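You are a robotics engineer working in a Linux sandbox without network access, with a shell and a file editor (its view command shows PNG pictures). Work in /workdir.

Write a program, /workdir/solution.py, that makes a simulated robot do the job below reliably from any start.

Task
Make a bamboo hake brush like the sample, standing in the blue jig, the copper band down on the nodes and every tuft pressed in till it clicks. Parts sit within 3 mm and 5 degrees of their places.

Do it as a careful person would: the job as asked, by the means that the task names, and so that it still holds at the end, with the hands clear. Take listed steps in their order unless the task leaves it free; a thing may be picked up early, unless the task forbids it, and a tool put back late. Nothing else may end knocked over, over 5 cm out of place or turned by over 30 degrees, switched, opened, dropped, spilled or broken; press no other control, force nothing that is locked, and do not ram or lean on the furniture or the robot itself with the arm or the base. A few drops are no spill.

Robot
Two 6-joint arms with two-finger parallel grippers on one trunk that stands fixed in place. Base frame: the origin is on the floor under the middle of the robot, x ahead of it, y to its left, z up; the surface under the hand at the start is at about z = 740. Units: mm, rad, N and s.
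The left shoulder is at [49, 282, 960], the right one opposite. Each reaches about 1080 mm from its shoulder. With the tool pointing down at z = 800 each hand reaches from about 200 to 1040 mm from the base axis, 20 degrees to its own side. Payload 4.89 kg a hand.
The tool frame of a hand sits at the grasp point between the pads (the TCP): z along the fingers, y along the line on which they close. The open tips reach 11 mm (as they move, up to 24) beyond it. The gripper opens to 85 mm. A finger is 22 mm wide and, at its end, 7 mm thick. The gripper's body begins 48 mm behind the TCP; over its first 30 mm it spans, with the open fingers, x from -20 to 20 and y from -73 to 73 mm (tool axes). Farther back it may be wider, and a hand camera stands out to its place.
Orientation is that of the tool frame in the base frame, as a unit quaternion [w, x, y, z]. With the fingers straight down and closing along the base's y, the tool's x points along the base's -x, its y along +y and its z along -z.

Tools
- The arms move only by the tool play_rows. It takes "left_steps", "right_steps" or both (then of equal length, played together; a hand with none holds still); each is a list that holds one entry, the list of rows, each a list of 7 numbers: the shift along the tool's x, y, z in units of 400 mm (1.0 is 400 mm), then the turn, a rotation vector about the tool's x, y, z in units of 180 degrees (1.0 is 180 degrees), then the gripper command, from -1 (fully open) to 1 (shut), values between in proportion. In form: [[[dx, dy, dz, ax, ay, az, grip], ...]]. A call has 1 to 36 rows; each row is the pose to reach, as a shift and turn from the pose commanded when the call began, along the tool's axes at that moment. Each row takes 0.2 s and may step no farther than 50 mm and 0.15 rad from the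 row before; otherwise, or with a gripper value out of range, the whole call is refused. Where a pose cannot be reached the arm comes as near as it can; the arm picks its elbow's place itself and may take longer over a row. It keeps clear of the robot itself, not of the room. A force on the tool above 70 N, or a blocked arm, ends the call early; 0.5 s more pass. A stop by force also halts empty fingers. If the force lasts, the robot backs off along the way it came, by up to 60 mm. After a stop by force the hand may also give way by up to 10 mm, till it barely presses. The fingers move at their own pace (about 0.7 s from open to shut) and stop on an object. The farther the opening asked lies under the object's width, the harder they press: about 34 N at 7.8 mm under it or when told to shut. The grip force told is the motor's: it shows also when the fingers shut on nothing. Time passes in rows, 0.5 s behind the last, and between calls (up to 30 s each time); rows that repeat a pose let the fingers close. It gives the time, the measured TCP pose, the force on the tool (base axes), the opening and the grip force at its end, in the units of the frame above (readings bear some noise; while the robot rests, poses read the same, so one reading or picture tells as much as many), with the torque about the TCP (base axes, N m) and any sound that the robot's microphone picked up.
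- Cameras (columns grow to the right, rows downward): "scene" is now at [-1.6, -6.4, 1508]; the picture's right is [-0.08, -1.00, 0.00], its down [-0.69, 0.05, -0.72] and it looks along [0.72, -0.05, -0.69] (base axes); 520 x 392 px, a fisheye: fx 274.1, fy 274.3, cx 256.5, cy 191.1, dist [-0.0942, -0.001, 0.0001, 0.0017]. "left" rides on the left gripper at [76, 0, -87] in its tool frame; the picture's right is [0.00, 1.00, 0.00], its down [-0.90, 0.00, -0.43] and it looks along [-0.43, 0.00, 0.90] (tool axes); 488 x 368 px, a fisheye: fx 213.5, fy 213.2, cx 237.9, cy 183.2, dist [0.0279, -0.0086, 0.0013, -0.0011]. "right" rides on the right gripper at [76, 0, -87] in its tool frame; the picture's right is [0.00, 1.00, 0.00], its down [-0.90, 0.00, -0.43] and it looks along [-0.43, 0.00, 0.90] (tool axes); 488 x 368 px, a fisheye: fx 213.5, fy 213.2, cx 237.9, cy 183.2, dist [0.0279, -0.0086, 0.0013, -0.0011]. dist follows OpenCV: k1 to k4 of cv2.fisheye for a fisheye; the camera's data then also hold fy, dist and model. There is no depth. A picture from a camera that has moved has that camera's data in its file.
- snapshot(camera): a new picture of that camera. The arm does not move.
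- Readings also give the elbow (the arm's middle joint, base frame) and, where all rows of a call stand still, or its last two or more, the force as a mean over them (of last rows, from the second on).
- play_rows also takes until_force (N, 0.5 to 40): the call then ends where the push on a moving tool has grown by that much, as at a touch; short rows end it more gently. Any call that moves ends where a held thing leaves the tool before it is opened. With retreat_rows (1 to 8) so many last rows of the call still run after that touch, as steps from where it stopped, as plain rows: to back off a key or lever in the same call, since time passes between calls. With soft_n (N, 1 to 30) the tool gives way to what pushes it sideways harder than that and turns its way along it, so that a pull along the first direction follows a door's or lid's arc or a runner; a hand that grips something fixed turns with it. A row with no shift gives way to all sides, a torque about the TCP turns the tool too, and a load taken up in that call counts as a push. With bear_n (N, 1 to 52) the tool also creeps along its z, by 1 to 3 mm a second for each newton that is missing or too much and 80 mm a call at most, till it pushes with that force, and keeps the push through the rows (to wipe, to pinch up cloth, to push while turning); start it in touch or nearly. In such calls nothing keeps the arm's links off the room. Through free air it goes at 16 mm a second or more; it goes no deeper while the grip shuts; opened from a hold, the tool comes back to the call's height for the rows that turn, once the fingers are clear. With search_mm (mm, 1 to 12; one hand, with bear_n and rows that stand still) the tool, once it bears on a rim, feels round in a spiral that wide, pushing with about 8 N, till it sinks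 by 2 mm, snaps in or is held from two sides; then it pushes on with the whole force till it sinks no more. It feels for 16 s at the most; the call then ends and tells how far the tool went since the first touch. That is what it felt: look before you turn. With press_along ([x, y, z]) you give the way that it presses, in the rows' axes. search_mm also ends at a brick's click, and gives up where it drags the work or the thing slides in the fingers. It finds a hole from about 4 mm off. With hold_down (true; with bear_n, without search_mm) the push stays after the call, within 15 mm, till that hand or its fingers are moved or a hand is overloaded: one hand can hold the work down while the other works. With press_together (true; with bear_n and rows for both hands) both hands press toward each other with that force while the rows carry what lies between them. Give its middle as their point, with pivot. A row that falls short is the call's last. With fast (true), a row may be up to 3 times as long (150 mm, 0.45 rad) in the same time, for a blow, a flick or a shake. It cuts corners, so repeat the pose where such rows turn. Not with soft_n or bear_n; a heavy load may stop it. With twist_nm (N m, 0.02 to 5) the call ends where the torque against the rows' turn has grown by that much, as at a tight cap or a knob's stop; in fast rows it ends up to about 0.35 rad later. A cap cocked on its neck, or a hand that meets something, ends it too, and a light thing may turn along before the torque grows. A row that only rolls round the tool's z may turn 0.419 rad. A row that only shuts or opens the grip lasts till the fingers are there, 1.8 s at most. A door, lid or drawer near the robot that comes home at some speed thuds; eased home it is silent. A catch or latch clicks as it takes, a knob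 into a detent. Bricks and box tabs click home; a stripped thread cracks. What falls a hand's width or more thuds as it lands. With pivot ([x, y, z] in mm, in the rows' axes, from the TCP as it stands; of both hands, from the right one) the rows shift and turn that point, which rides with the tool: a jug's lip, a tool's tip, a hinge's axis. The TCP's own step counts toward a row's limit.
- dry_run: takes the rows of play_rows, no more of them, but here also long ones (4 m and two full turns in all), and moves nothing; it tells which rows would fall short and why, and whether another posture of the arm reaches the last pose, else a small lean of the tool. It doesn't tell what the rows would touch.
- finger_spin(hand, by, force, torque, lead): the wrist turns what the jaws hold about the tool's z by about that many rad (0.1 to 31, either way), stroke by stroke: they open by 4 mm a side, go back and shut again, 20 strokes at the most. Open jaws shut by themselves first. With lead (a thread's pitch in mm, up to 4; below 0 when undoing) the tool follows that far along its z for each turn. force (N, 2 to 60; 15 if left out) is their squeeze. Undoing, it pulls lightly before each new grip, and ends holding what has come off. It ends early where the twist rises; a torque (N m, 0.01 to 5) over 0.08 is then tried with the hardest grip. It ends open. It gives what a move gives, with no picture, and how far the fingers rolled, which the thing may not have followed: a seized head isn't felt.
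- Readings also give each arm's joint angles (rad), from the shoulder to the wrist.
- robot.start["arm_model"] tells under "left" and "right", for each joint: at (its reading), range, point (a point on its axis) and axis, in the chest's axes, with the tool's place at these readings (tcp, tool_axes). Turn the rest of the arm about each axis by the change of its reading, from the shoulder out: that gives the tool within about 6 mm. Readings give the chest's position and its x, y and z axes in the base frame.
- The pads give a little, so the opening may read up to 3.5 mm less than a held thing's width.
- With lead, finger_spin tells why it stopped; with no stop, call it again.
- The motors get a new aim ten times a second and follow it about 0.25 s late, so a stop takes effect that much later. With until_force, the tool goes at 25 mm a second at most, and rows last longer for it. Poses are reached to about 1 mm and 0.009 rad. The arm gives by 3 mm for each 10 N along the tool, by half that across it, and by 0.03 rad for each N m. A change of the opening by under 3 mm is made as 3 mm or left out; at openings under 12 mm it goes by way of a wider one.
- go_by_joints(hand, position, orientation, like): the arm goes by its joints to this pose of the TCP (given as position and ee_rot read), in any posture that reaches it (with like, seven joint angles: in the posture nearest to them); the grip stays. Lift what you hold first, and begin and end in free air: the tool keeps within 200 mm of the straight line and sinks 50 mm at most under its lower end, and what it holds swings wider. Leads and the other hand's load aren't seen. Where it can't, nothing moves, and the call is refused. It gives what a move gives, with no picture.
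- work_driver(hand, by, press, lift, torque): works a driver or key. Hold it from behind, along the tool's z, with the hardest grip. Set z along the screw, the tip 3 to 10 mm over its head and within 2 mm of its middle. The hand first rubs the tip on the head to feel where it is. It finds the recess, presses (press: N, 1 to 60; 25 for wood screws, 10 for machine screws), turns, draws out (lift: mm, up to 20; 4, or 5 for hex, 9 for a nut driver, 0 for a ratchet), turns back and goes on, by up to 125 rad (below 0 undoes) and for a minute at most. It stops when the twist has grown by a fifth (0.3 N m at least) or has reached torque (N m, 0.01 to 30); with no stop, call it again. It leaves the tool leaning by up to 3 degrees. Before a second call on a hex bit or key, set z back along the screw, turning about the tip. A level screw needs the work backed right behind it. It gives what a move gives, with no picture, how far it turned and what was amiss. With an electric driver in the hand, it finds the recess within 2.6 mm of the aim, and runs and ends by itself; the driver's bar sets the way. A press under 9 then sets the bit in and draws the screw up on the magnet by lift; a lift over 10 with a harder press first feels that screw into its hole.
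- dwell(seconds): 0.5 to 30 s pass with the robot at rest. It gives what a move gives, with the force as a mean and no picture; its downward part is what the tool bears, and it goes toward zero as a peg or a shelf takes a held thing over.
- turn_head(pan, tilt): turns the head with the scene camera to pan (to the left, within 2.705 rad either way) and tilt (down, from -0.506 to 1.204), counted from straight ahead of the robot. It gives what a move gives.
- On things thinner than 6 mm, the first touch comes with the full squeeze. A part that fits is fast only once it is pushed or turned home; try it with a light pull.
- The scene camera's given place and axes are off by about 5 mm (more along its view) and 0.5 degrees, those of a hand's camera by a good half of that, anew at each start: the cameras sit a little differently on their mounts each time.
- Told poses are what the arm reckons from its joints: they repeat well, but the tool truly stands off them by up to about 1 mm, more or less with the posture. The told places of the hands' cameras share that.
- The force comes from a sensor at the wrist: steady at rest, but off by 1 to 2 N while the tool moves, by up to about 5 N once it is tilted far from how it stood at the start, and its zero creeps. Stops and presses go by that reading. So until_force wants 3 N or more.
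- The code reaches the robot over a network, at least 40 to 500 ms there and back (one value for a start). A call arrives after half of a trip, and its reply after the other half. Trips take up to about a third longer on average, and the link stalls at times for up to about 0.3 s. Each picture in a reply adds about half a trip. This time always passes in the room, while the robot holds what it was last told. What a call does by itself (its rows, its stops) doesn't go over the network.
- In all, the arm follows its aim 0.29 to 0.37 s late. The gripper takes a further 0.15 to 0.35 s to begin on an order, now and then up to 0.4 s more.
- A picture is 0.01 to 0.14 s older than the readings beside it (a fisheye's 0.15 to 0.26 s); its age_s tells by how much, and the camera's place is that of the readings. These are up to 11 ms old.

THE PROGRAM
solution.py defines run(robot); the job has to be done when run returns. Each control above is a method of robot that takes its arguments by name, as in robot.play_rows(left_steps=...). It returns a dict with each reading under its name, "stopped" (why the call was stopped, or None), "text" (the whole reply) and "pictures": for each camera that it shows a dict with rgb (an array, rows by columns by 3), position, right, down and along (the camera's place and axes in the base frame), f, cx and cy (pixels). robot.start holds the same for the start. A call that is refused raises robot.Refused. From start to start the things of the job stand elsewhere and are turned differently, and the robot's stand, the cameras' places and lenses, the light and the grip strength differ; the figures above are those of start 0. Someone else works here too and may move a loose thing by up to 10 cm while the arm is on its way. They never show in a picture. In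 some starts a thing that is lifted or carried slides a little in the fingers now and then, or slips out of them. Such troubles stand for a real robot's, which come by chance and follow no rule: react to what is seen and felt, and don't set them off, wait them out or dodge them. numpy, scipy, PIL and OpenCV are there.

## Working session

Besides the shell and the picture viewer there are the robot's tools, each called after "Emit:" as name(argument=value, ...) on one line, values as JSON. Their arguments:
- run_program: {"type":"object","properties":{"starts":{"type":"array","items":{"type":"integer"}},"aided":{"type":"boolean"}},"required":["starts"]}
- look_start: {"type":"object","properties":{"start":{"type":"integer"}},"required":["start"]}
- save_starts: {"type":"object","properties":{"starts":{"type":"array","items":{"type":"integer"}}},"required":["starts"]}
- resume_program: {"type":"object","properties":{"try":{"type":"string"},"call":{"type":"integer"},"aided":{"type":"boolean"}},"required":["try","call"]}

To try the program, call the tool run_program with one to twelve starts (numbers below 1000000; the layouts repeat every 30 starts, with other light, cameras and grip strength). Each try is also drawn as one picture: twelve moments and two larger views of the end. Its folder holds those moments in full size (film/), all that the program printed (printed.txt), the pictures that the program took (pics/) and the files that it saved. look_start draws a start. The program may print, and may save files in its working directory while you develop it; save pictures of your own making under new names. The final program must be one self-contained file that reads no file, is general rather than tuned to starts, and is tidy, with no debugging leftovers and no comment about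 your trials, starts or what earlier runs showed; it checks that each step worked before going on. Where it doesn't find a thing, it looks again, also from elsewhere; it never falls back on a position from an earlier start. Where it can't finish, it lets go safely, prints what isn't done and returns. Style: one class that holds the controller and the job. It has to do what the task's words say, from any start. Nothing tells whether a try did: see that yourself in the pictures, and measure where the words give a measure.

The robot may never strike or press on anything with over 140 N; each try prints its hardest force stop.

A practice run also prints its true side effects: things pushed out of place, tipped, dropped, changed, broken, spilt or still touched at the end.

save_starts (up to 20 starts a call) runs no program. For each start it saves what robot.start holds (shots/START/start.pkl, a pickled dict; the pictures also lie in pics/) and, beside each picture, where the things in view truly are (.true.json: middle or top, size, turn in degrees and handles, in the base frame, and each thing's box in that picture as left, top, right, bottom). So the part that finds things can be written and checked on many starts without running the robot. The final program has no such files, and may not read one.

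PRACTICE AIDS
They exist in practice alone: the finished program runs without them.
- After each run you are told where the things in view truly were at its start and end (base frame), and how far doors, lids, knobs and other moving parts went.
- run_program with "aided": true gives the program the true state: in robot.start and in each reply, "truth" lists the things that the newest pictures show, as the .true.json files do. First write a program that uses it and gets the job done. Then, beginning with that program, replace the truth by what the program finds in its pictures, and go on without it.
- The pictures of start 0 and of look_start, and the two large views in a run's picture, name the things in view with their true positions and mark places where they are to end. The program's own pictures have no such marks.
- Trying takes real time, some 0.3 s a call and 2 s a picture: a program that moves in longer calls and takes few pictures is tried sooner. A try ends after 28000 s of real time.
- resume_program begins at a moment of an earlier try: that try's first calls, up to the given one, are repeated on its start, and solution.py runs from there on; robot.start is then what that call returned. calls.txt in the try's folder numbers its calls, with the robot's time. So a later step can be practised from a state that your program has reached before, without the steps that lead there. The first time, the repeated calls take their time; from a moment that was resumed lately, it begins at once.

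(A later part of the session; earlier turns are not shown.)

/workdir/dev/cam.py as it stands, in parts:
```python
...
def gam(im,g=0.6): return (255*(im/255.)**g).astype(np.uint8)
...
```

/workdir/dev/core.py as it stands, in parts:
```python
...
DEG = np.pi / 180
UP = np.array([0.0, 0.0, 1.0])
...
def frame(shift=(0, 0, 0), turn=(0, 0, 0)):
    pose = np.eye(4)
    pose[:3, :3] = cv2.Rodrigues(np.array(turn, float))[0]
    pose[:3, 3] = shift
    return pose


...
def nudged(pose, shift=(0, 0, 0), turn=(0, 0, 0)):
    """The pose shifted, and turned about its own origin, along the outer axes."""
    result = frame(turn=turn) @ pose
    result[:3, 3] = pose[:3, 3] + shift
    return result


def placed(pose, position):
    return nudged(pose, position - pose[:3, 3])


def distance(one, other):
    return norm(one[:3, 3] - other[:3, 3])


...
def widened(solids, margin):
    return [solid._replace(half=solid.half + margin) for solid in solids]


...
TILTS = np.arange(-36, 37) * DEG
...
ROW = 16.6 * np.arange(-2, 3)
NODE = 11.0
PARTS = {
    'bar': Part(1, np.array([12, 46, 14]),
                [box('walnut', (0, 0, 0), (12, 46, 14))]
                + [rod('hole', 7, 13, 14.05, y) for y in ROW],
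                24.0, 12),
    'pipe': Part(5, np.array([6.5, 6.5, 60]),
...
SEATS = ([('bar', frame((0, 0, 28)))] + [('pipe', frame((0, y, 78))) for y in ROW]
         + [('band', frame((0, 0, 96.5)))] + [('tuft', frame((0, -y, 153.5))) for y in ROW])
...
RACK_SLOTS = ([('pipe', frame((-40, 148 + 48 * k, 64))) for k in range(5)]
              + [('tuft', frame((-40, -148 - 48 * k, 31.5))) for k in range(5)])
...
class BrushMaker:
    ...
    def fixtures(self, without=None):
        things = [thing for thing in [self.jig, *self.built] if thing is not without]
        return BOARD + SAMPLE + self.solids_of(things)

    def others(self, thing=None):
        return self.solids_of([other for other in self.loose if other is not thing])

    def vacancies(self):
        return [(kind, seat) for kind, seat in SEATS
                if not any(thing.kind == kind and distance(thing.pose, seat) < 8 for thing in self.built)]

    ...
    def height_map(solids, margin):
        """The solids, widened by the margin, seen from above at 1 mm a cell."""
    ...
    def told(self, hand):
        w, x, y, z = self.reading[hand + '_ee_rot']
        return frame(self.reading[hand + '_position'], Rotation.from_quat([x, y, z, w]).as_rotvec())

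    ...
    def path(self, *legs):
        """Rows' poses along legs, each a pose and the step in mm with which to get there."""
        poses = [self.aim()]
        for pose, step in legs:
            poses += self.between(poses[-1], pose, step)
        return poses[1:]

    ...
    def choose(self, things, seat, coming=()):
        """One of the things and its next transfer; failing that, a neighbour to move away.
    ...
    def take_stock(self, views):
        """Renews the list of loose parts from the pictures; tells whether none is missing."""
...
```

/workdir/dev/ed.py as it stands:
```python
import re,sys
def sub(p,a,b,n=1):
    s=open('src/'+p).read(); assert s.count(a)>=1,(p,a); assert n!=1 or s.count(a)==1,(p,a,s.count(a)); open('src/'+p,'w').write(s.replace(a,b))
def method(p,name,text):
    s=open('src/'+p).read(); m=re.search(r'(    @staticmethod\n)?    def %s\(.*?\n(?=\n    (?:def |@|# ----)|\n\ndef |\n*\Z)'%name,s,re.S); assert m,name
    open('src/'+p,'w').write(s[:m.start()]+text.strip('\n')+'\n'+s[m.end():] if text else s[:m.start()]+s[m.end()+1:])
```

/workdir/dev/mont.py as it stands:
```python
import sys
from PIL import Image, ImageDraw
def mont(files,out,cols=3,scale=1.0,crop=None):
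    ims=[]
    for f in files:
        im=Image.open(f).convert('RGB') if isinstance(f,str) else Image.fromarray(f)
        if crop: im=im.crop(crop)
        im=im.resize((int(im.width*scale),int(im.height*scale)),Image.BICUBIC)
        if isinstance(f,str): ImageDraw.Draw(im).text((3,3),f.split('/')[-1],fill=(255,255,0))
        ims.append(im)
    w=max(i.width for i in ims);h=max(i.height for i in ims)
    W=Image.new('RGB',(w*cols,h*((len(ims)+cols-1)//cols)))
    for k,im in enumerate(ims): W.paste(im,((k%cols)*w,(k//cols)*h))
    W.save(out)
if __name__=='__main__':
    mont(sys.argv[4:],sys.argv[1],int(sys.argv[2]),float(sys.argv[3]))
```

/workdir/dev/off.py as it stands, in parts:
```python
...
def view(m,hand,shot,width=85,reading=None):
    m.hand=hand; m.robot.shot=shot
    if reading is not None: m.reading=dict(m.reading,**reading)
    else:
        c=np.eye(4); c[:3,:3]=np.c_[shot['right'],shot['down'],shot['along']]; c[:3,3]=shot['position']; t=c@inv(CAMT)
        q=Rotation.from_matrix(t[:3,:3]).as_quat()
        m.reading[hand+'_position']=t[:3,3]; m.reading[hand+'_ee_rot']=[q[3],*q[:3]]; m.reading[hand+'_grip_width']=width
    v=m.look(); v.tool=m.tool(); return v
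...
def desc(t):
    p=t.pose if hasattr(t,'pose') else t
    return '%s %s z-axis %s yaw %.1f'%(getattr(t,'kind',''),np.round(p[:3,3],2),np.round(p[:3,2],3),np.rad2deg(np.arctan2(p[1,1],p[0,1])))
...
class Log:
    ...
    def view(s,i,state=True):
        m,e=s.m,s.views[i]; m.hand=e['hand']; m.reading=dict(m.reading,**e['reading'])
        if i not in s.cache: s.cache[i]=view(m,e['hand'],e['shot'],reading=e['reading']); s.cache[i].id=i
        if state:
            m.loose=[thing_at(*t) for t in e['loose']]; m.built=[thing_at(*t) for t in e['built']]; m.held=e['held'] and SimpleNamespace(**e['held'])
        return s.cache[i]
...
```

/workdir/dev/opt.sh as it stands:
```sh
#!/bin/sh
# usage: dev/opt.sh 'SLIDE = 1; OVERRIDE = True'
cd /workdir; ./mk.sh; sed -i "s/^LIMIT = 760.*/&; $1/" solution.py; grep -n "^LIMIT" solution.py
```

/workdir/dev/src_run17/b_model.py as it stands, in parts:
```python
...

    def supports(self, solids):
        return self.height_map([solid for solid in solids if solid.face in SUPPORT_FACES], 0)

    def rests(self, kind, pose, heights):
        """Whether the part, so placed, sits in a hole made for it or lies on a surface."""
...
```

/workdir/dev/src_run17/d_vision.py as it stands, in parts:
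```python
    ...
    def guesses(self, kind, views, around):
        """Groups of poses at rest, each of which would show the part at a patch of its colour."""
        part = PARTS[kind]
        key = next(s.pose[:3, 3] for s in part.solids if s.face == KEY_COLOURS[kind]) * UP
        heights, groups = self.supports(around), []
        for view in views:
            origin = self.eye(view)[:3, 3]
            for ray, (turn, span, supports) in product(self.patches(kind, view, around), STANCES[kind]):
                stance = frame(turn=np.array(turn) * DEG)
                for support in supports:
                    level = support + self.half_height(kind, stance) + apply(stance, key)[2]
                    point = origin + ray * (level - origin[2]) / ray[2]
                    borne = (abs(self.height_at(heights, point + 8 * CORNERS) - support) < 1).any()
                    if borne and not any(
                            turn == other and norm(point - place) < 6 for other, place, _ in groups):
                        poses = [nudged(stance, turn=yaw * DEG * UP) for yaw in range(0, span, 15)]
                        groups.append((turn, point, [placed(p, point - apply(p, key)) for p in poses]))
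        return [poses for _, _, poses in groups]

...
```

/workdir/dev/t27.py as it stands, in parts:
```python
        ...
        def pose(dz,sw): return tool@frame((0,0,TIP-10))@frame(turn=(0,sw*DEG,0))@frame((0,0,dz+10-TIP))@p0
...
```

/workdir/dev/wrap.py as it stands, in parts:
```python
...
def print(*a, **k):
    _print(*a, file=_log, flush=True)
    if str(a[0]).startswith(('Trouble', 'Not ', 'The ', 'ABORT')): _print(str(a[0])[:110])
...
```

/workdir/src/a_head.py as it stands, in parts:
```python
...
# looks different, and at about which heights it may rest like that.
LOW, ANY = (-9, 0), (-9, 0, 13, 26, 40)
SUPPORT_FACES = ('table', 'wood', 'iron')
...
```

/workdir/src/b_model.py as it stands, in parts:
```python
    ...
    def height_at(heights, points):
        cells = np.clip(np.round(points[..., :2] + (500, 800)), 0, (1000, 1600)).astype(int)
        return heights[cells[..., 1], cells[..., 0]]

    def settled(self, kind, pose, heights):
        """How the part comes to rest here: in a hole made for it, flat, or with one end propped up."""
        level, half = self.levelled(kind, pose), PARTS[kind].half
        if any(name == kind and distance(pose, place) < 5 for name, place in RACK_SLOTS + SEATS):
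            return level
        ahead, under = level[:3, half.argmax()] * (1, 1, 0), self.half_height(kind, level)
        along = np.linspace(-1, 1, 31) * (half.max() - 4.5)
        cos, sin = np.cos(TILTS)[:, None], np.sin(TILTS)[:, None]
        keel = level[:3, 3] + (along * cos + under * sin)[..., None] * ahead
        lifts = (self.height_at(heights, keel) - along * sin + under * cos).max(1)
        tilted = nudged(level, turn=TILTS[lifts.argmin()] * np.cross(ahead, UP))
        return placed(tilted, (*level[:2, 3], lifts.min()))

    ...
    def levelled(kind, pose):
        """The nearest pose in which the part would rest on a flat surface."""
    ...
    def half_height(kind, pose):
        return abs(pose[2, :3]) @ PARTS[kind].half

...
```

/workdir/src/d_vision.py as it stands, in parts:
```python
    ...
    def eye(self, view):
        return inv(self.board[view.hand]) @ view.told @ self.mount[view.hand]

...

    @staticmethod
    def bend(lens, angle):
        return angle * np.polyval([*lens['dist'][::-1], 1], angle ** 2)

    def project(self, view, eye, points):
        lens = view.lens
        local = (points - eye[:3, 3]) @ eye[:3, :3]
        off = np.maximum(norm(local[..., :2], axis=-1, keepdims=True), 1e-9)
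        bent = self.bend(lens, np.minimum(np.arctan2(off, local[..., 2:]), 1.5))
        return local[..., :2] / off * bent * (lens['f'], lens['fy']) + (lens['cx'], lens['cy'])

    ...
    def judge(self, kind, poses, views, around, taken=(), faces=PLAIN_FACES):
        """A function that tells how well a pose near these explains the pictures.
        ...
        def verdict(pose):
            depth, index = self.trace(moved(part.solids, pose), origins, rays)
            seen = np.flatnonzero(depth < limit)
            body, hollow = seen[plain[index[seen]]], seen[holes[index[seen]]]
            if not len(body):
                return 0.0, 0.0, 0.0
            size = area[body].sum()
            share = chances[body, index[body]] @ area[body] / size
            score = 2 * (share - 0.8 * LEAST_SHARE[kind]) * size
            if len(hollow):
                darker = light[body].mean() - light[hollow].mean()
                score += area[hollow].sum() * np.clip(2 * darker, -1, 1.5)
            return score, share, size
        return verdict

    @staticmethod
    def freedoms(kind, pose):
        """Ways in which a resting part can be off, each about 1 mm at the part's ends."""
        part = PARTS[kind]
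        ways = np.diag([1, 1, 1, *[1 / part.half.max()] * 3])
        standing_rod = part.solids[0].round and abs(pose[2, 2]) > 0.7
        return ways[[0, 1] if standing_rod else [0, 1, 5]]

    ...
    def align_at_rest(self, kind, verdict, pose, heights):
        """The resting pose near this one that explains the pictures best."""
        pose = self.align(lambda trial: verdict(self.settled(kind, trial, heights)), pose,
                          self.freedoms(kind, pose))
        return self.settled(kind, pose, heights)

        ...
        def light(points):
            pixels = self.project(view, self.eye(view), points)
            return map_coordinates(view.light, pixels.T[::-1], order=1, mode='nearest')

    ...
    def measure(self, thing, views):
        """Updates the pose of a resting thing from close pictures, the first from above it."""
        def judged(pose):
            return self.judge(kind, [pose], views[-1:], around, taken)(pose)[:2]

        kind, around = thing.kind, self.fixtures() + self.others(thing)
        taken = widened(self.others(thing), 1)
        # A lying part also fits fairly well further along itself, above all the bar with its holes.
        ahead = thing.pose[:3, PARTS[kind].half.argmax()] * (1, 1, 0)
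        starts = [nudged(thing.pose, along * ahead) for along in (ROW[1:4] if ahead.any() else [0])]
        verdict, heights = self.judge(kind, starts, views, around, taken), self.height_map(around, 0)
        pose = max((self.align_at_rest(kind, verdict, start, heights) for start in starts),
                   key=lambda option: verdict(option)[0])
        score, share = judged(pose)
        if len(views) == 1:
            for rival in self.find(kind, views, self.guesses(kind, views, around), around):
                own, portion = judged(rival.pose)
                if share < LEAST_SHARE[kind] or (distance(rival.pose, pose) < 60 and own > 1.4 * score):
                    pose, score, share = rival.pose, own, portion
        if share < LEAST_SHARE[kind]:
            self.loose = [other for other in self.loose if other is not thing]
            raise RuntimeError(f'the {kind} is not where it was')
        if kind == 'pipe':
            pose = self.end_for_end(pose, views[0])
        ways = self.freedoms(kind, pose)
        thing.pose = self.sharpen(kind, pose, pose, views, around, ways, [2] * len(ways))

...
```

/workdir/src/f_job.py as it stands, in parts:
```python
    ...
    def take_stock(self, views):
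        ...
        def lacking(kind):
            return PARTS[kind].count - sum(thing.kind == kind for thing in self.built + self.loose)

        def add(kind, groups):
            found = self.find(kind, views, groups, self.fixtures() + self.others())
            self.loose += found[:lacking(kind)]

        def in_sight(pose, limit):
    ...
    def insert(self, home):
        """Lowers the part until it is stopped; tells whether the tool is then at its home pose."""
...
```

View /workdir/v/a.png

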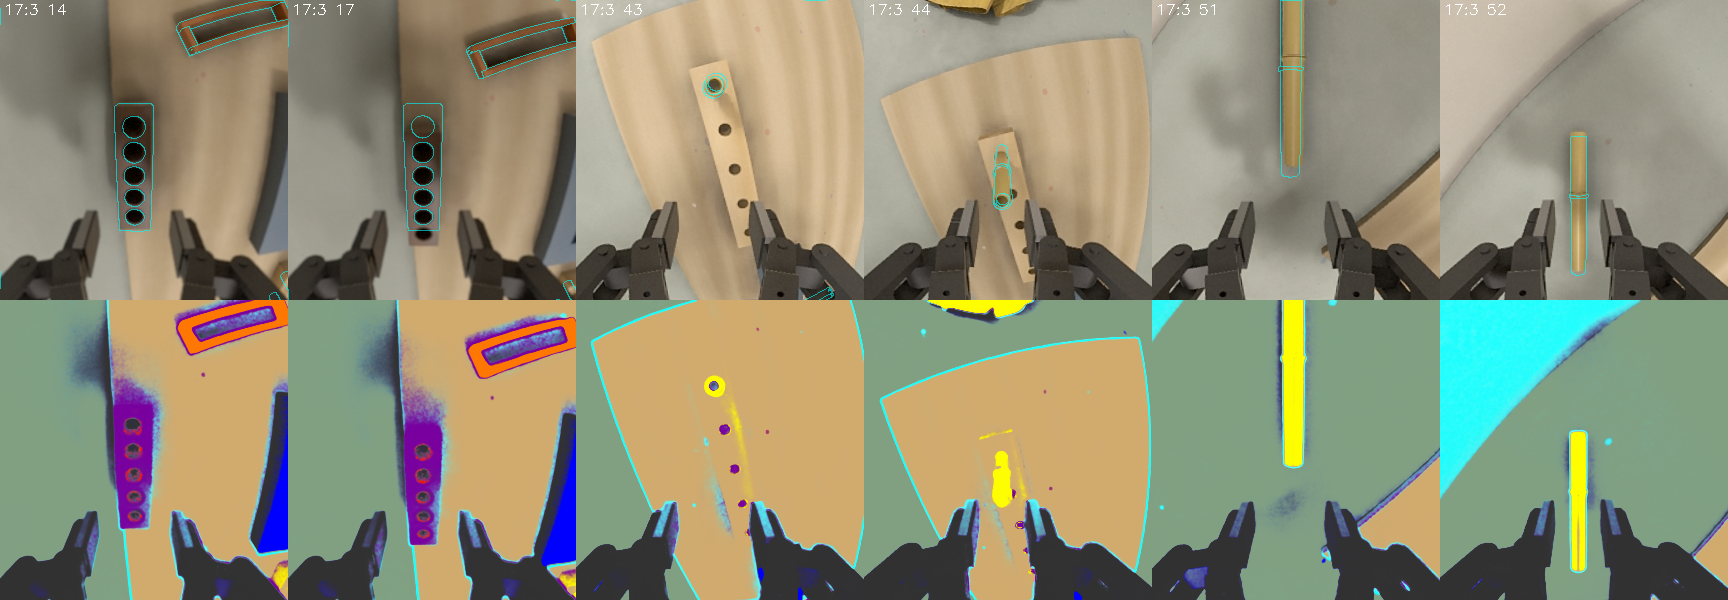

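```bash
cd /workdir; export OMP_NUM_THREADS=1 OPENBLAS_NUM_THREADS=1; cat > dev/t40.py <<'E'
# margin of the true bar pose over the poses one hole on
from off import *
from multiprocessing import Pool
def one(d):
    run='%d:%s'%(int(d[5:8]),d.split('start')[1]); L=Log(run); m=L.m; out=[]; ev=[e for e in L.events if e[0]=='measure' and e[1]=='bar']
    for n,e in enumerate(ev):
        fin=[f for f in ev[n:] if len(f[4])==2]
        if not fin or e[3][2,2]<.9: continue
        true=fin[0][3]
        if run=='16:139' and e[4][0]==19: true=nudged(true,(-1.2,16.5,0))
        if distance(true,e[3])>20: continue
        vs=[L.view(i) for i in e[4]]; th=min((t for t in m.loose if t.kind=='bar'),key=lambda t:distance(t.pose,e[2])); around=m.fixtures()+m.others(th)
        starts=[true@frame((0,y,0)) for y in ROW[1:4]]; ver=m.judge('bar',starts,vs,around,widened(m.others(th),1)); H=m.height_map(around,0)
        P=[m.align_at_rest('bar',ver,s,H) for s in starts]; S=[ver(p)[0] if distance(p,s)<8 else 0 for p,s in zip(P,starts)]
        out.append((round(max(S[0],S[2])/S[1],2),run,e[4],round(distance(P[1],true),1)))
    return out
if __name__=='__main__':
    R=sorted(sum(Pool(2).map(one,sorted(sum([glob.glob('runs/%03d_start*'%int(a)) for a in sys.argv[1:]],[]))),[]),reverse=True)
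    print(len(R),np.percentile([r[0] for r in R],[50,90,100]),'err',np.percentile([r[3] for r in R],[50,90,100]),[(float(r[0]),*r[1:3]) for r in R[:8]])
E
python3 - <<'E'
import sys; sys.path.insert(0,'dev')
from ed import *
method('d_vision.py','freedoms','''
    @staticmethod
    def freedoms(kind, pose):
        """Ways in which a resting part can be off, each about 1 mm at the part's ends."""
        part, upright = PARTS[kind], abs(pose[2, :3]).argmax()
        ways = [[*pose[:2, axis], 0, 0, 0, 0] for axis in range(3) if axis != upright]
        if not (part.solids[0].round and upright == 2):
            ways.append([0, 0, 0, 0, 0, 1 / part.half.max()])
        return np.array(ways)
''')
sub('f_job.py','''            self.loose += found[:lacking(kind)]
''','''            new = [thing for thing in found
                   if all(distance(thing.pose, other.pose) > 11 for other in self.loose + self.built)]
            self.loose += new[:lacking(kind)]
''')
E
python3 dev/t40.py 14 16 17
python3 - <<'E'
import sys; sys.path.insert(0,'dev')
from ed import *
sub('d_vision.py','''            if len(hollow):
                darker = light[body].mean() - light[hollow].mean()
                score += area[hollow].sum() * np.clip(2 * darker, -1, 1.5)
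            return score, share, size
''','''            darker = light[body].mean() - light[hollow]
            return score + area[hollow] @ np.clip(3 * darker - 0.5, -1.5, 2), share, size
''')
E
python3 dev/t40.py 14 16 17
```

```text
multiprocessing.pool.RemoteTraceback: 
"""
Traceback (most recent call last):
  File "/workdir/dev/t40.py", line 15, in one
    out.append((round(max(S[0],S[2])/S[1],2),run,e[4],round(distance(P[1],true),1)))
                      ~~~~~~~~~~~~~~^~~~~
ZeroDivisionError: division by zero
"""

The above exception was the direct cause of the following exception:

Traceback (most recent call last):
  File "/workdir/dev/t40.py", line 18, in <module>
    R=sorted(sum(Pool(2).map(one,sorted(sum([glob.glob('runs/%03d_start*'%int(a)) for a in sys.argv[1:]],[]))),[]),reverse=True)
                 ~~~~~~~~~~~^^^^^^^^^^^^^^^^^^^^^^^^^^^^^^^^^^^^^^^^^^^^^^^^^^^^^^^^^^^^^^^^^^^^^^^^^^^^^^^^^^
ZeroDivisionError: division by zero
/workdir/dev/t40.py:15: RuntimeWarning: divide by zero encountered in scalar divide
  out.append((round(max(S[0],S[2])/S[1],2),run,e[4],round(distance(P[1],true),1)))
multiprocessing.pool.RemoteTraceback: 
"""
Traceback (most recent call last):
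  File "/workdir/dev/t40.py", line 15, in one
    out.append((round(max(S[0],S[2])/S[1],2),run,e[4],round(distance(P[1],true),1)))
                      ~~~~~~~~~~~~~~^~~~~
ZeroDivisionError: division by zero
"""

The above exception was the direct cause of the following exception:

Traceback (most recent call last):
  File "/workdir/dev/t40.py", line 18, in <module>
    R=sorted(sum(Pool(2).map(one,sorted(sum([glob.glob('runs/%03d_start*'%int(a)) for a in sys.argv[1:]],[]))),[]),reverse=True)
                 ~~~~~~~~~~~^^^^^^^^^^^^^^^^^^^^^^^^^^^^^^^^^^^^^^^^^^^^^^^^^^^^^^^^^^^^^^^^^^^^^^^^^^^^^^^^^^
ZeroDivisionError: division by zero
```

```bash
cd /workdir; export OMP_NUM_THREADS=1 OPENBLAS_NUM_THREADS=1; sed -i 's|        out.append((round(max|        if S[1]<=0: print("odd",run,e[4],desc(true),desc(P[1])); continue\n&|' dev/t40.py; python3 dev/t40.py 14 16 17
```

```text
odd 14:27 [13]  [73.93  3.7  14.  ] z-axis [0. 0. 1.] yaw 90.0  [73.93  1.7  23.71] z-axis [-0.01  0.24  0.97] yaw 91.2
odd 14:27 [13, 14]  [73.93  3.7  14.  ] z-axis [0. 0. 1.] yaw 90.0  [73.93  1.2  23.71] z-axis [0.   0.24 0.97] yaw 90.0
odd 14:27 [21, 22]  [100.65 140.04  14.  ] z-axis [0. 0. 1.] yaw 179.8  [ 98.15 140.05  21.66] z-axis [ 0.19 -0.    0.98] yaw 179.8
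odd 14:27 [28]  [100.28 279.83  14.  ] z-axis [0. 0. 1.] yaw 179.9  [102.78 279.83  22.47] z-axis [-0.21 -0.    0.98] yaw -179.4
odd 14:27 [28, 29]  [100.28 279.83  14.  ] z-axis [0. 0. 1.] yaw 179.9  [102.78 279.83  22.47] z-axis [-0.21  0.    0.98] yaw 179.9
odd 14:27 [46]  [120.15 280.14  14.  ] z-axis [0. 0. 1.] yaw 179.6  [118.14 279.15  25.34] z-axis [0.21 0.   0.98] yaw -179.2
odd 14:27 [46, 47]  [120.15 280.14  14.  ] z-axis [0. 0. 1.] yaw 179.6  [118.64 279.65  24.89] z-axis [0.26 0.   0.97] yaw -179.8
odd 14:27 [54]  [120.07 140.17  14.  ] z-axis [0. 0. 1.] yaw 179.8  [117.57 139.68  22.32] z-axis [0.19 0.   0.98] yaw -179.6
100 [0.74 0.88 1.17] err [0.  0.5 7.9] [(1.17, '16:139', [18]), (0.99, '17:3', [17, 18]), (0.98, '17:3', [17]), (0.96, '14:27', [39]), (0.94, '17:3', [15]), (0.93, '17:3', [19, 20]), (0.91, '14:27', [21]), (0.9, '17:3', [16])]
```

```bash
cd /workdir; export OMP_NUM_THREADS=1 OPENBLAS_NUM_THREADS=1; python3 - <<'E'
import sys; sys.path.insert(0,'dev')
from ed import *
sub('b_model.py','''    def settled(''','''    def supports(self, solids):
        return self.height_map([solid for solid in solids if solid.face in SUPPORT_FACES], 0)

    def settled(''')
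sub('d_vision.py','self.height_map(around, 0)','self.supports(around)',0)
sub('a_head.py','(-9, 0, 13, 26, 40)','(-9, 0, 13, 26)')
E
sed -i 's/H=m.height_map(around,0)/H=m.supports(around)/; s/S=\[ver(p)\[0\] if/S=[ver(p)[0]\/max(ver(p)[2],1)**float(os.environ.get("P",0)) if/' dev/t40.py; P=0 python3 dev/t40.py 14 16 17;  P=1 python3 dev/t40.py 14 16 17; sed -i 's/np.clip(3 \* darker - 0.5, -1.5, 2)/np.clip(4 * darker - 1.5, -2, 2)/' src/d_vision.py;  P=0 python3 dev/t40.py 14 16 17;  P=1 python3 dev/t40.py 14 16 17
```

```text
108 [0.74 0.83 1.17] err [0.  0.5 1. ] [(1.17, '16:139', [18]), (0.99, '17:3', [17, 18]), (0.98, '17:3', [17]), (0.94, '17:3', [15]), (0.93, '17:3', [19, 20]), (0.9, '17:3', [16]), (0.88, '17:3', [19]), (0.88, '17:3', [14])]
108 [0.79 0.94 1.47] err [0.  0.5 1. ] [(1.47, '16:139', [18]), (1.04, '14:27', [39]), (1.04, '14:27', [28]), (0.98, '14:22', [13]), (0.96, '16:138', [20]), (0.96, '16:130', [18]), (0.96, '14:27', [54]), (0.96, '14:27', [46])]
108 [0.71 0.8  1.27] err [0.  0.5 0.7] [(1.27, '16:139', [18]), (0.96, '17:3', [17, 18]), (0.94, '17:3', [17]), (0.9, '17:3', [15]), (0.88, '17:3', [19, 20]), (0.86, '14:27', [39]), (0.84, '17:3', [16]), (0.83, '17:3', [19])]
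108 [0.75 0.92 1.64] err [0.  0.5 0.7] [(1.64, '16:139', [18]), (1.03, '14:27', [39]), (1.03, '14:27', [28]), (0.97, '14:22', [13]), (0.96, '16:130', [18]), (0.95, '16:139', [25]), (0.95, '16:139', [19]), (0.95, '16:138', [20])]
```

```bash
cd /workdir; export OMP_NUM_THREADS=1 OPENBLAS_NUM_THREADS=1; sed -i 's/np.clip(4 \* darker - 1.5, -2, 2)/np.clip(6 * darker - 2, -2, 3)/' src/d_vision.py;  P=0 python3 dev/t40.py 14 16 17; python3 dev/t9.py 17 14 | cut -c1-150; python3 dev/t38.py 17:3 17:6 17:9 17:4 | cut -c1-150
```

```text
108 [0.73 0.81 1.21] err [0.  0.5 0.7] [(1.21, '16:139', [18]), (0.99, '17:3', [17, 18]), (0.97, '17:3', [17]), (0.94, '17:3', [15]), (0.88, '17:3', [19, 20]), (0.88, '14:27', [39]), (0.85, '14:27', [28]), (0.84, '17:3', [16])]
14:17 True 6.5s worst 3.7 [] missed []
14:20 True 11.6s worst 1.5 [] missed []
14:21 True 9.3s worst 3.2 [] missed []
14:22 True 7.3s worst 2.3 [] missed []
14:23 True 8.2s worst 2.5 [] missed []
14:24 True 8.3s worst 2.0 [] missed []
14:25 True 8.3s worst 1.9 [] missed []
14:27 True 8.2s worst 2.1 [] missed []
14:28 True 6.4s worst 1.4 [] missed []
14:29 True 6.1s worst 2.9 [] missed []
17:12 True 11.7s worst 1.4 [] missed []
17:14 True 8.9s worst 1.7 [] missed []
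17:15 True 6.7s worst 2.9 [] missed []
17:17 True 8.1s worst 3.9 [] missed []
17:20 True 11.3s worst 2.5 [] missed []
17:3 True 10.0s worst 1.8 [] missed []
17:4 True 7.2s worst 2.1 [] missed []
17:5 True 11.9s worst 1.3 [] missed []
17:6 True 12.2s worst 1.9 [] missed []
17:9 True 9.5s worst 3.0 ['tuft [ -38.5 -341.    31.5] off 5', 'tuft [ -63.88 -370.44   24.5 ] off 4'] missed []
17:3 n 39 med [1.05 1.05]
  bar [14]  old [ -0. -17.  -1.] new [ 0. -0. -1.] tilt 0/0
  bar [16]  old [ -0. -16.  -1.] new [ 0.  0. -1.] tilt 0/0
  bar [17]  old [ -0. -16.  -1.] new [ 0.  0. -1.] tilt 0/0
  pipe [43, 44] REFUTED old [-0.  0. -0.] new [-0.  0. -0.] tilt 0/0
  pipe [51]  old [-2.  3. -2.] new [ 0.  0. -2.] tilt 90/89
  pipe [56]  old [ 3. -2. -2.] new [ 0.  0. -2.] tilt 90/89
  pipe [56, 57]  old [ 2. -2. -2.] new [-1.  2. -2.] tilt 90/89
17:4 n 30 med [0.77 0.78]
17:6 n 44 med [0.78 0.78]
  pipe [45]  old [ 3. -4. -2.] new [ 1. -1. -2.] tilt 90/89
  pipe [45, 46]  old [ 2. -3. -2.] new [ 1. -0. -2.] tilt 90/89
  tuft [72]  old [ -4.   1. -13.] new [ -4.   1. -13.] tilt 90/123
  tuft [73]  old [ -4.  -0. -13.] new [ -4.  -0. -13.] tilt 90/123
  tuft [73, 74]  old [ -4.  -0. -13.] new [ 0. -2. -8.] tilt 75/123
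  tuft [83]  old [ -2.   2. -11.] new [ -2.   2. -11.] tilt 90/121
  tuft [83, 84]  old [ -1.   2. -11.] new [ 2. -0. -7.] tilt 77/121
17:9 n 23 med [0.86 0.84]
  pipe [43]  old [-13.  30.  -8.] new [-1. -0. -1.] tilt 97/82
```

```bash
cd /workdir; export OMP_NUM_THREADS=1 OPENBLAS_NUM_THREADS=1; sed -i 's/np.clip(6 \* darker - 2, -2, 3)/np.clip(4 * darker - 1.5, -2, 2)/' src/d_vision.py; python3 - <<'E'
import sys; sys.path.insert(0,'dev')
from ed import *
sub('d_vision.py','''                   key=lambda option: verdict(option)[0])
        score, share''','''                   key=lambda option: verdict(option)[0] * (1 - distance(option, thing.pose) / 200))
        score, share''')
E
cat > dev/t41.py <<'E'
from off import *
ims=[]
for run in ['17:3','17:5','17:6','17:9','17:14','17:17']:
    L=Log(run); m=L.m
    for e in L.events:
        if e[0]=='measure' and e[1]=='pipe' and abs(e[3][2,2])<.7 and len(e[4])==1 and e[4][0]<100:
            v=L.view(e[4][0]); th=min((t for t in m.loose if t.kind=='pipe'),key=lambda t:distance(t.pose,e[2])); th.pose=e[2]
            try: m.measure(th,[v])
            except RuntimeError: continue
            p=th.pose; s=np.arange(-30,30,.5); px=m.project(v,m.eye(v),p[:3,3]+6.5*UP+np.outer(s,p[:3,2])); l=map_coordinates(v.light,px.T[::-1],order=1)
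            S=np.arange(-66,66,.25); T=np.arange(-12,12,.25); P=p[:3,3]+S[:,None,None]*p[:3,2]+T[None,:,None]*p[:3,0]+4*UP; q=m.project(v,m.eye(v),P).astype(np.float32)
            im=gam(cv2.remap(v.lens['rgb'],q[...,0],q[...,1],cv2.INTER_CUBIC),.9).copy(); g=np.zeros_like(im)
            for a,b in zip(s,l): cv2.circle(g,(int(48+(b-np.median(l))*150),int((a+66)*4)),1,(255,255,255),-1)
            for n in (NODE,-NODE): cv2.line(g,(0,int((n+66)*4)),(20,int((n+66)*4)),(255,0,0) if n>0 else (0,0,255),1)
            cv2.putText(g,run[3:]+' '+str(e[4][0]),(3,14),0,.5,(255,255,0)); ims+=[im,g]
cv2.imwrite('v/a.png',np.hstack(ims)[...,::-1])
E
python3 dev/t41.py
```

```text
(no output)
```

View /workdir/v/a.png

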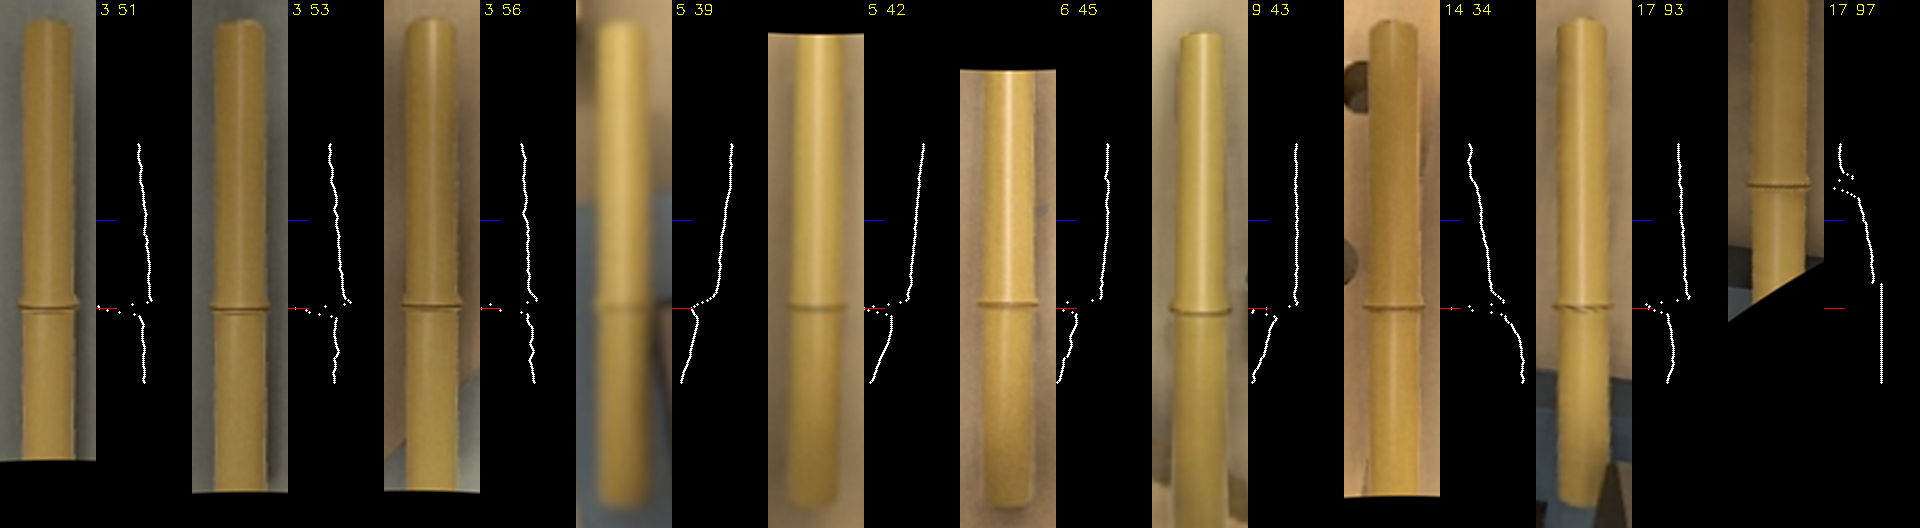

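```bash
cd /workdir; export OMP_NUM_THREADS=1 OPENBLAS_NUM_THREADS=1; python3 dev/t38.py 17:9 17:3 | cut -c1-150; cat > dev/t42.py <<'E'
from off import *
L=Log('17:9'); m=L.m; v=L.view(43); th=[t for t in m.loose if t.kind=='pipe'][0]; m.measure(th,[v]); print(desc(th)); print([q for q in L.views[43]['truth'] if 'pipe' in q['name'] and q['tilt']>50])
m.aims[m.hand]=m.told(m.hand); t,tr=m.choose([th],m.vacancies()[0][1]); print(desc(t),tr.hand,desc(tr.goal))
L=Log('17:15'); m=L.m; v=L.view(41); th=[t for t in m.loose if t.kind=='pipe'][0]; m.measure(th,[v]); print(desc(th)); m.aims[m.hand]=m.told(m.hand); t,tr=m.choose([th],m.vacancies()[0][1]); print(desc(t),tr.hand,desc(tr.goal))
E
python3 dev/t42.py
```

```text
17:3 n 39 med [1.05 1.05]
  bar [14]  old [ -0. -17.  -1.] new [ 0. -0. -1.] tilt 0/0
  bar [15]  old [ 0.  0. -1.] new [ -0. -16.  -1.] tilt 0/0
  bar [16]  old [ -0. -16.  -1.] new [ 0.  0. -1.] tilt 0/0
  bar [17]  old [ -0. -16.  -1.] new [ -0. -16.  -1.] tilt 0/0
  bar [17, 18]  old [ 0.  0. -1.] new [ -0. -16.  -1.] tilt 0/0
  pipe [43, 44] REFUTED old [-0.  0. -0.] new [-0.  0. -0.] tilt 0/0
  pipe [51]  old [-2.  3. -2.] new [ 0.  0. -2.] tilt 90/89
  pipe [56]  old [ 3. -2. -2.] new [ 1. -1. -2.] tilt 90/89
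  pipe [56, 57]  old [ 2. -2. -2.] new [-1.  2. -2.] tilt 90/89
17:9 n 23 med [0.86 0.84]
  pipe [43]  old [-13.  30.  -8.] new [-1. -0. -1.] tilt 97/82
pipe [-55.06 -72.46  13.22] z-axis [ 0.39 -0.92 -0.12] yaw -67.2
[{'name': 'bamboo pipe', 'centre': [645.0, -137.0, 763.0], 'size': [16.0, 16.0, 120.0], 'yaw': -179.0, 'tilt': 82, 'foot_top_z': [745.0, 781.0]}]
pipe [-55.06 -72.46  13.22] z-axis [ 0.39 -0.92 -0.12] yaw -67.2 right  [-140.  -140.     6.5] z-axis [ 0.71 -0.71 -0.  ] yaw -34.4
pipe [-375.47   31.16   -2.5 ] z-axis [-0.44 -0.9  -0.  ] yaw -115.9
pipe [-375.47   31.16   -2.5 ] z-axis [-0.44 -0.9  -0.  ] yaw -115.9 right  [-140.   35.   60.] z-axis [-0. -0.  1.] yaw 90.0
```

```bash
cd /workdir; export OMP_NUM_THREADS=1 OPENBLAS_NUM_THREADS=1; cat > dev/t42.py <<'E'
from off import *
L=Log('17:9'); m=L.m; v=L.view(43); th=[t for t in m.loose if t.kind=='pipe'][0]; H=m.supports(m.fixtures())
for d in (0,1,2,4,8):
    p=nudged(frame(turn=(np.pi/2,0,0)),(-55+.39*d,-72.5-.92*d,7),(0,0,23*DEG)); print(desc(p),'|',desc(m.settled('pipe',p,H)))
o=m.end_for_end; m.end_for_end=lambda p,v:(print('before',desc(p)),o(p,v))[1]
m.measure(th,[v]); print(desc(th))
E
python3 dev/t42.py; sed -n '/def levelled/,/^$/p' src/b_model.py
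```

```text
 [-55.  -72.5   7. ] z-axis [ 0.39 -0.92  0.  ] yaw 113.0 |  [-55.   -72.5   13.22] z-axis [ 0.39 -0.91 -0.12] yaw -67.0
 [-54.61 -73.42   7.  ] z-axis [ 0.39 -0.92  0.  ] yaw 113.0 |  [-54.61 -73.42  14.71] z-axis [ 0.39 -0.91  0.14] yaw 113.0
 [-54.22 -74.34   7.  ] z-axis [ 0.39 -0.92  0.  ] yaw 113.0 |  [-54.22 -74.34  14.71] z-axis [ 0.39 -0.91  0.14] yaw 113.0
 [-53.44 -76.18   7.  ] z-axis [ 0.39 -0.92  0.  ] yaw 113.0 |  [-53.44 -76.18  15.1 ] z-axis [ 0.39 -0.91  0.16] yaw 113.0
 [-51.88 -79.86   7.  ] z-axis [ 0.39 -0.92  0.  ] yaw 113.0 |  [-51.88 -79.86  15.1 ] z-axis [ 0.39 -0.91  0.16] yaw 113.0
before  [-55.39 -72.35  13.22] z-axis [ 0.39 -0.92 -0.12] yaw -67.2
pipe [-55.06 -72.46  13.22] z-axis [ 0.39 -0.92 -0.12] yaw -67.2
    def levelled(kind, pose):
        """The nearest pose in which the part would rest on a flat surface."""
        if kind in ('pipe', 'tuft'):
            axis = pose[:3, 2]
            if abs(axis[2]) < 0.7:
                flat = np.cross(UP, axis)
                pose = nudged(pose, turn=np.arctan2(flat @ pose[:3, 1], flat @ pose[:3, 0]) * axis)
        index = abs(pose[2, :3]).argmax()
        return nudged(pose, turn=turn_between(pose[:3, index] * np.sign(pose[2, index]), UP))
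```

```bash
cd /workdir; export OMP_NUM_THREADS=1 OPENBLAS_NUM_THREADS=1; python3 - <<'E'
import sys; sys.path.insert(0,'dev')
from ed import *
method('b_model.py','settled','''
    def settled(self, kind, pose, heights):
        """How the part comes to rest here: in a hole made for it, flat, or with one end propped up."""
        level, half = self.levelled(kind, pose), PARTS[kind].half
        if any(name == kind and distance(pose, place) < 5 for name, place in RACK_SLOTS + SEATS):
            return level
        ahead = level[:3, half.argmax()] * (1, 1, 0)
        along = np.linspace(-1, 1, 31) * (half.max() - 3)
        floor = self.height_at(heights, level[:3, 3] + np.outer(along, ahead))
        lifts = (floor - np.outer(np.sin(TILTS), along)).max(1) + self.half_height(kind, level)
        tilted = nudged(level, turn=TILTS[lifts.argmin()] * np.cross(ahead, UP))
        return placed(tilted, (*level[:2, 3], lifts.min()))
''')
E
python3 dev/t42.py;  python3 dev/t38.py 17:9 17:6 | cut -c1-150; python3 dev/t36.py 17 | cut -c1-150; dev/opt.sh 'DROP = 0.17; LIMIT = 1200'
```

```text
 [-55.  -72.5   7. ] z-axis [ 0.39 -0.92  0.  ] yaw 113.0 |  [-55.   -72.5   14.57] z-axis [ 0.39 -0.91  0.14] yaw 113.0
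 [-54.61 -73.42   7.  ] z-axis [ 0.39 -0.92  0.  ] yaw 113.0 |  [-54.61 -73.42  14.57] z-axis [ 0.39 -0.91  0.14] yaw 113.0
 [-54.22 -74.34   7.  ] z-axis [ 0.39 -0.92  0.  ] yaw 113.0 |  [-54.22 -74.34  15.1 ] z-axis [ 0.39 -0.91  0.14] yaw 113.0
 [-53.44 -76.18   7.  ] z-axis [ 0.39 -0.92  0.  ] yaw 113.0 |  [-53.44 -76.18  15.1 ] z-axis [ 0.39 -0.91  0.14] yaw 113.0
 [-51.88 -79.86   7.  ] z-axis [ 0.39 -0.92  0.  ] yaw 113.0 |  [-51.88 -79.86  15.42] z-axis [ 0.39 -0.91  0.16] yaw 113.0
before  [-55.39 -72.35  14.57] z-axis [ 0.37 -0.92  0.14] yaw 111.9
pipe [-55.12 -72.33  14.57] z-axis [ 0.37 -0.92  0.14] yaw 111.7
17:6 n 44 med [0.78 0.78]
  pipe [45]  old [ 3. -4. -2.] new [ 1. -1. -2.] tilt 90/89
  pipe [45, 46]  old [ 2. -3. -2.] new [ 1. -0. -2.] tilt 90/89
  tuft [72]  old [ -4.   1. -13.] new [-1. -1.  2.] tilt 126/123
  tuft [73]  old [ -4.  -0. -13.] new [-1. -1.  2.] tilt 126/123
  tuft [73, 74]  old [ -4.  -0. -13.] new [-3.  0.  1.] tilt 126/123
  tuft [83]  old [ -2.   2. -11.] new [ 1. -0.  2.] tilt 126/121
  tuft [83, 84]  old [ -1.   2. -11.] new [1. 0. 2.] tilt 126/121
17:9 n 23 med [0.86 0.78]
  pipe [43]  old [-13.  30.  -8.] new [-1. -0.  0.] tilt 82/82
17:14 [29, 30] was True now True 0.7s ['pipe [-20. 194.  34.] off [ 1. -5. -2.] tilt 90/89']
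17:15 [20, 21] was False now False 0.4s []
17:15 [39, 40] was True now True 0.2s ['pipe [-373.   31.   -2.] off [ 1. -5. -2.] tilt 90/89']
17:17 [20, 21] was False now False 0.2s []
17:17 [20, 21, 22] was False now False 0.5s []
17:17 [59, 60] was True now True 0.5s ['pipe [ 14. 114.  22.] off [-0. -3.  0.] tilt 75/75']
17:17 [65, 66] was False now True 0.5s ['pipe [ 11. 116.  22.] off [-3. -1.  0.] tilt 75/75']
17:3 [34, 35] was False now True 0.3s []
17:3 [45, 46] was False now False 0.3s []
17:6 [61, 62] was True now True 0.5s ['tuft [-55.   8.  23.] off [ 2. -1.  4.] tilt 126/124']
17:6 [75, 76] was True now True 0.4s ['tuft [-58.   2.  20.] off [0. 0. 2.] tilt 126/121']
17:9 [28, 29] was False now False 1.0s ['pipe [-55. -73.  15.] off [-1. -1.  0.] tilt 82/82']
17:9 [28, 29, 30] was True now True 1.0s ['pipe [-55. -73.  15.] off [-1. -1.  0.] tilt 82/82']
17:9 [46, 47] was True now True 0.4s ['pipe [-54. -70.   7.] off [ 1.  3. -8.] tilt 90/82']
1582 solution.py
1477:LIMIT = 760; SLIDE = 0; OVERRIDE = False; DROP = 0; DROP = 0.17; LIMIT = 1200
```

```bash
cd /workdir; export OMP_NUM_THREADS=1 OPENBLAS_NUM_THREADS=1; cat > dev/t43.py <<'E'
from off import *
L=Log('17:3'); m=L.m; V=[L.view(i) for i in (34,35)]
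print([desc(t)[:30] for t in m.loose+m.built if t.kind=='pipe']); print(m.take_stock(V)); print([desc(t)[:30] for t in m.loose if t.kind=='pipe'])
print([np.array(q['centre'])-m.board['left'][:3,3] for q in L.views[35]['truth'] if 'pipe' in q['name']])
E
python3 dev/t43.py
```

```text
['pipe [-40. 340.  64.] z-axis [', 'pipe [  1.54 -32.62  78.  ] z-', 'pipe [  0.84 -15.92  78.  ] z-', 'pipe [ 1.2   0.37 78.  ] z-axi']
True
['pipe [-40. 340.  64.] z-axis [', 'pipe [292.49 364.88  -2.5 ] z-']
[array([-39.96, 339.51,  64.1 ]), array([289.04, 364.51,  -0.9 ]), array([ 1.04, -0.49, 78.1 ]), array([  1.04, -16.49,  78.1 ]), array([  1.04, -33.49,  78.1 ])]
```

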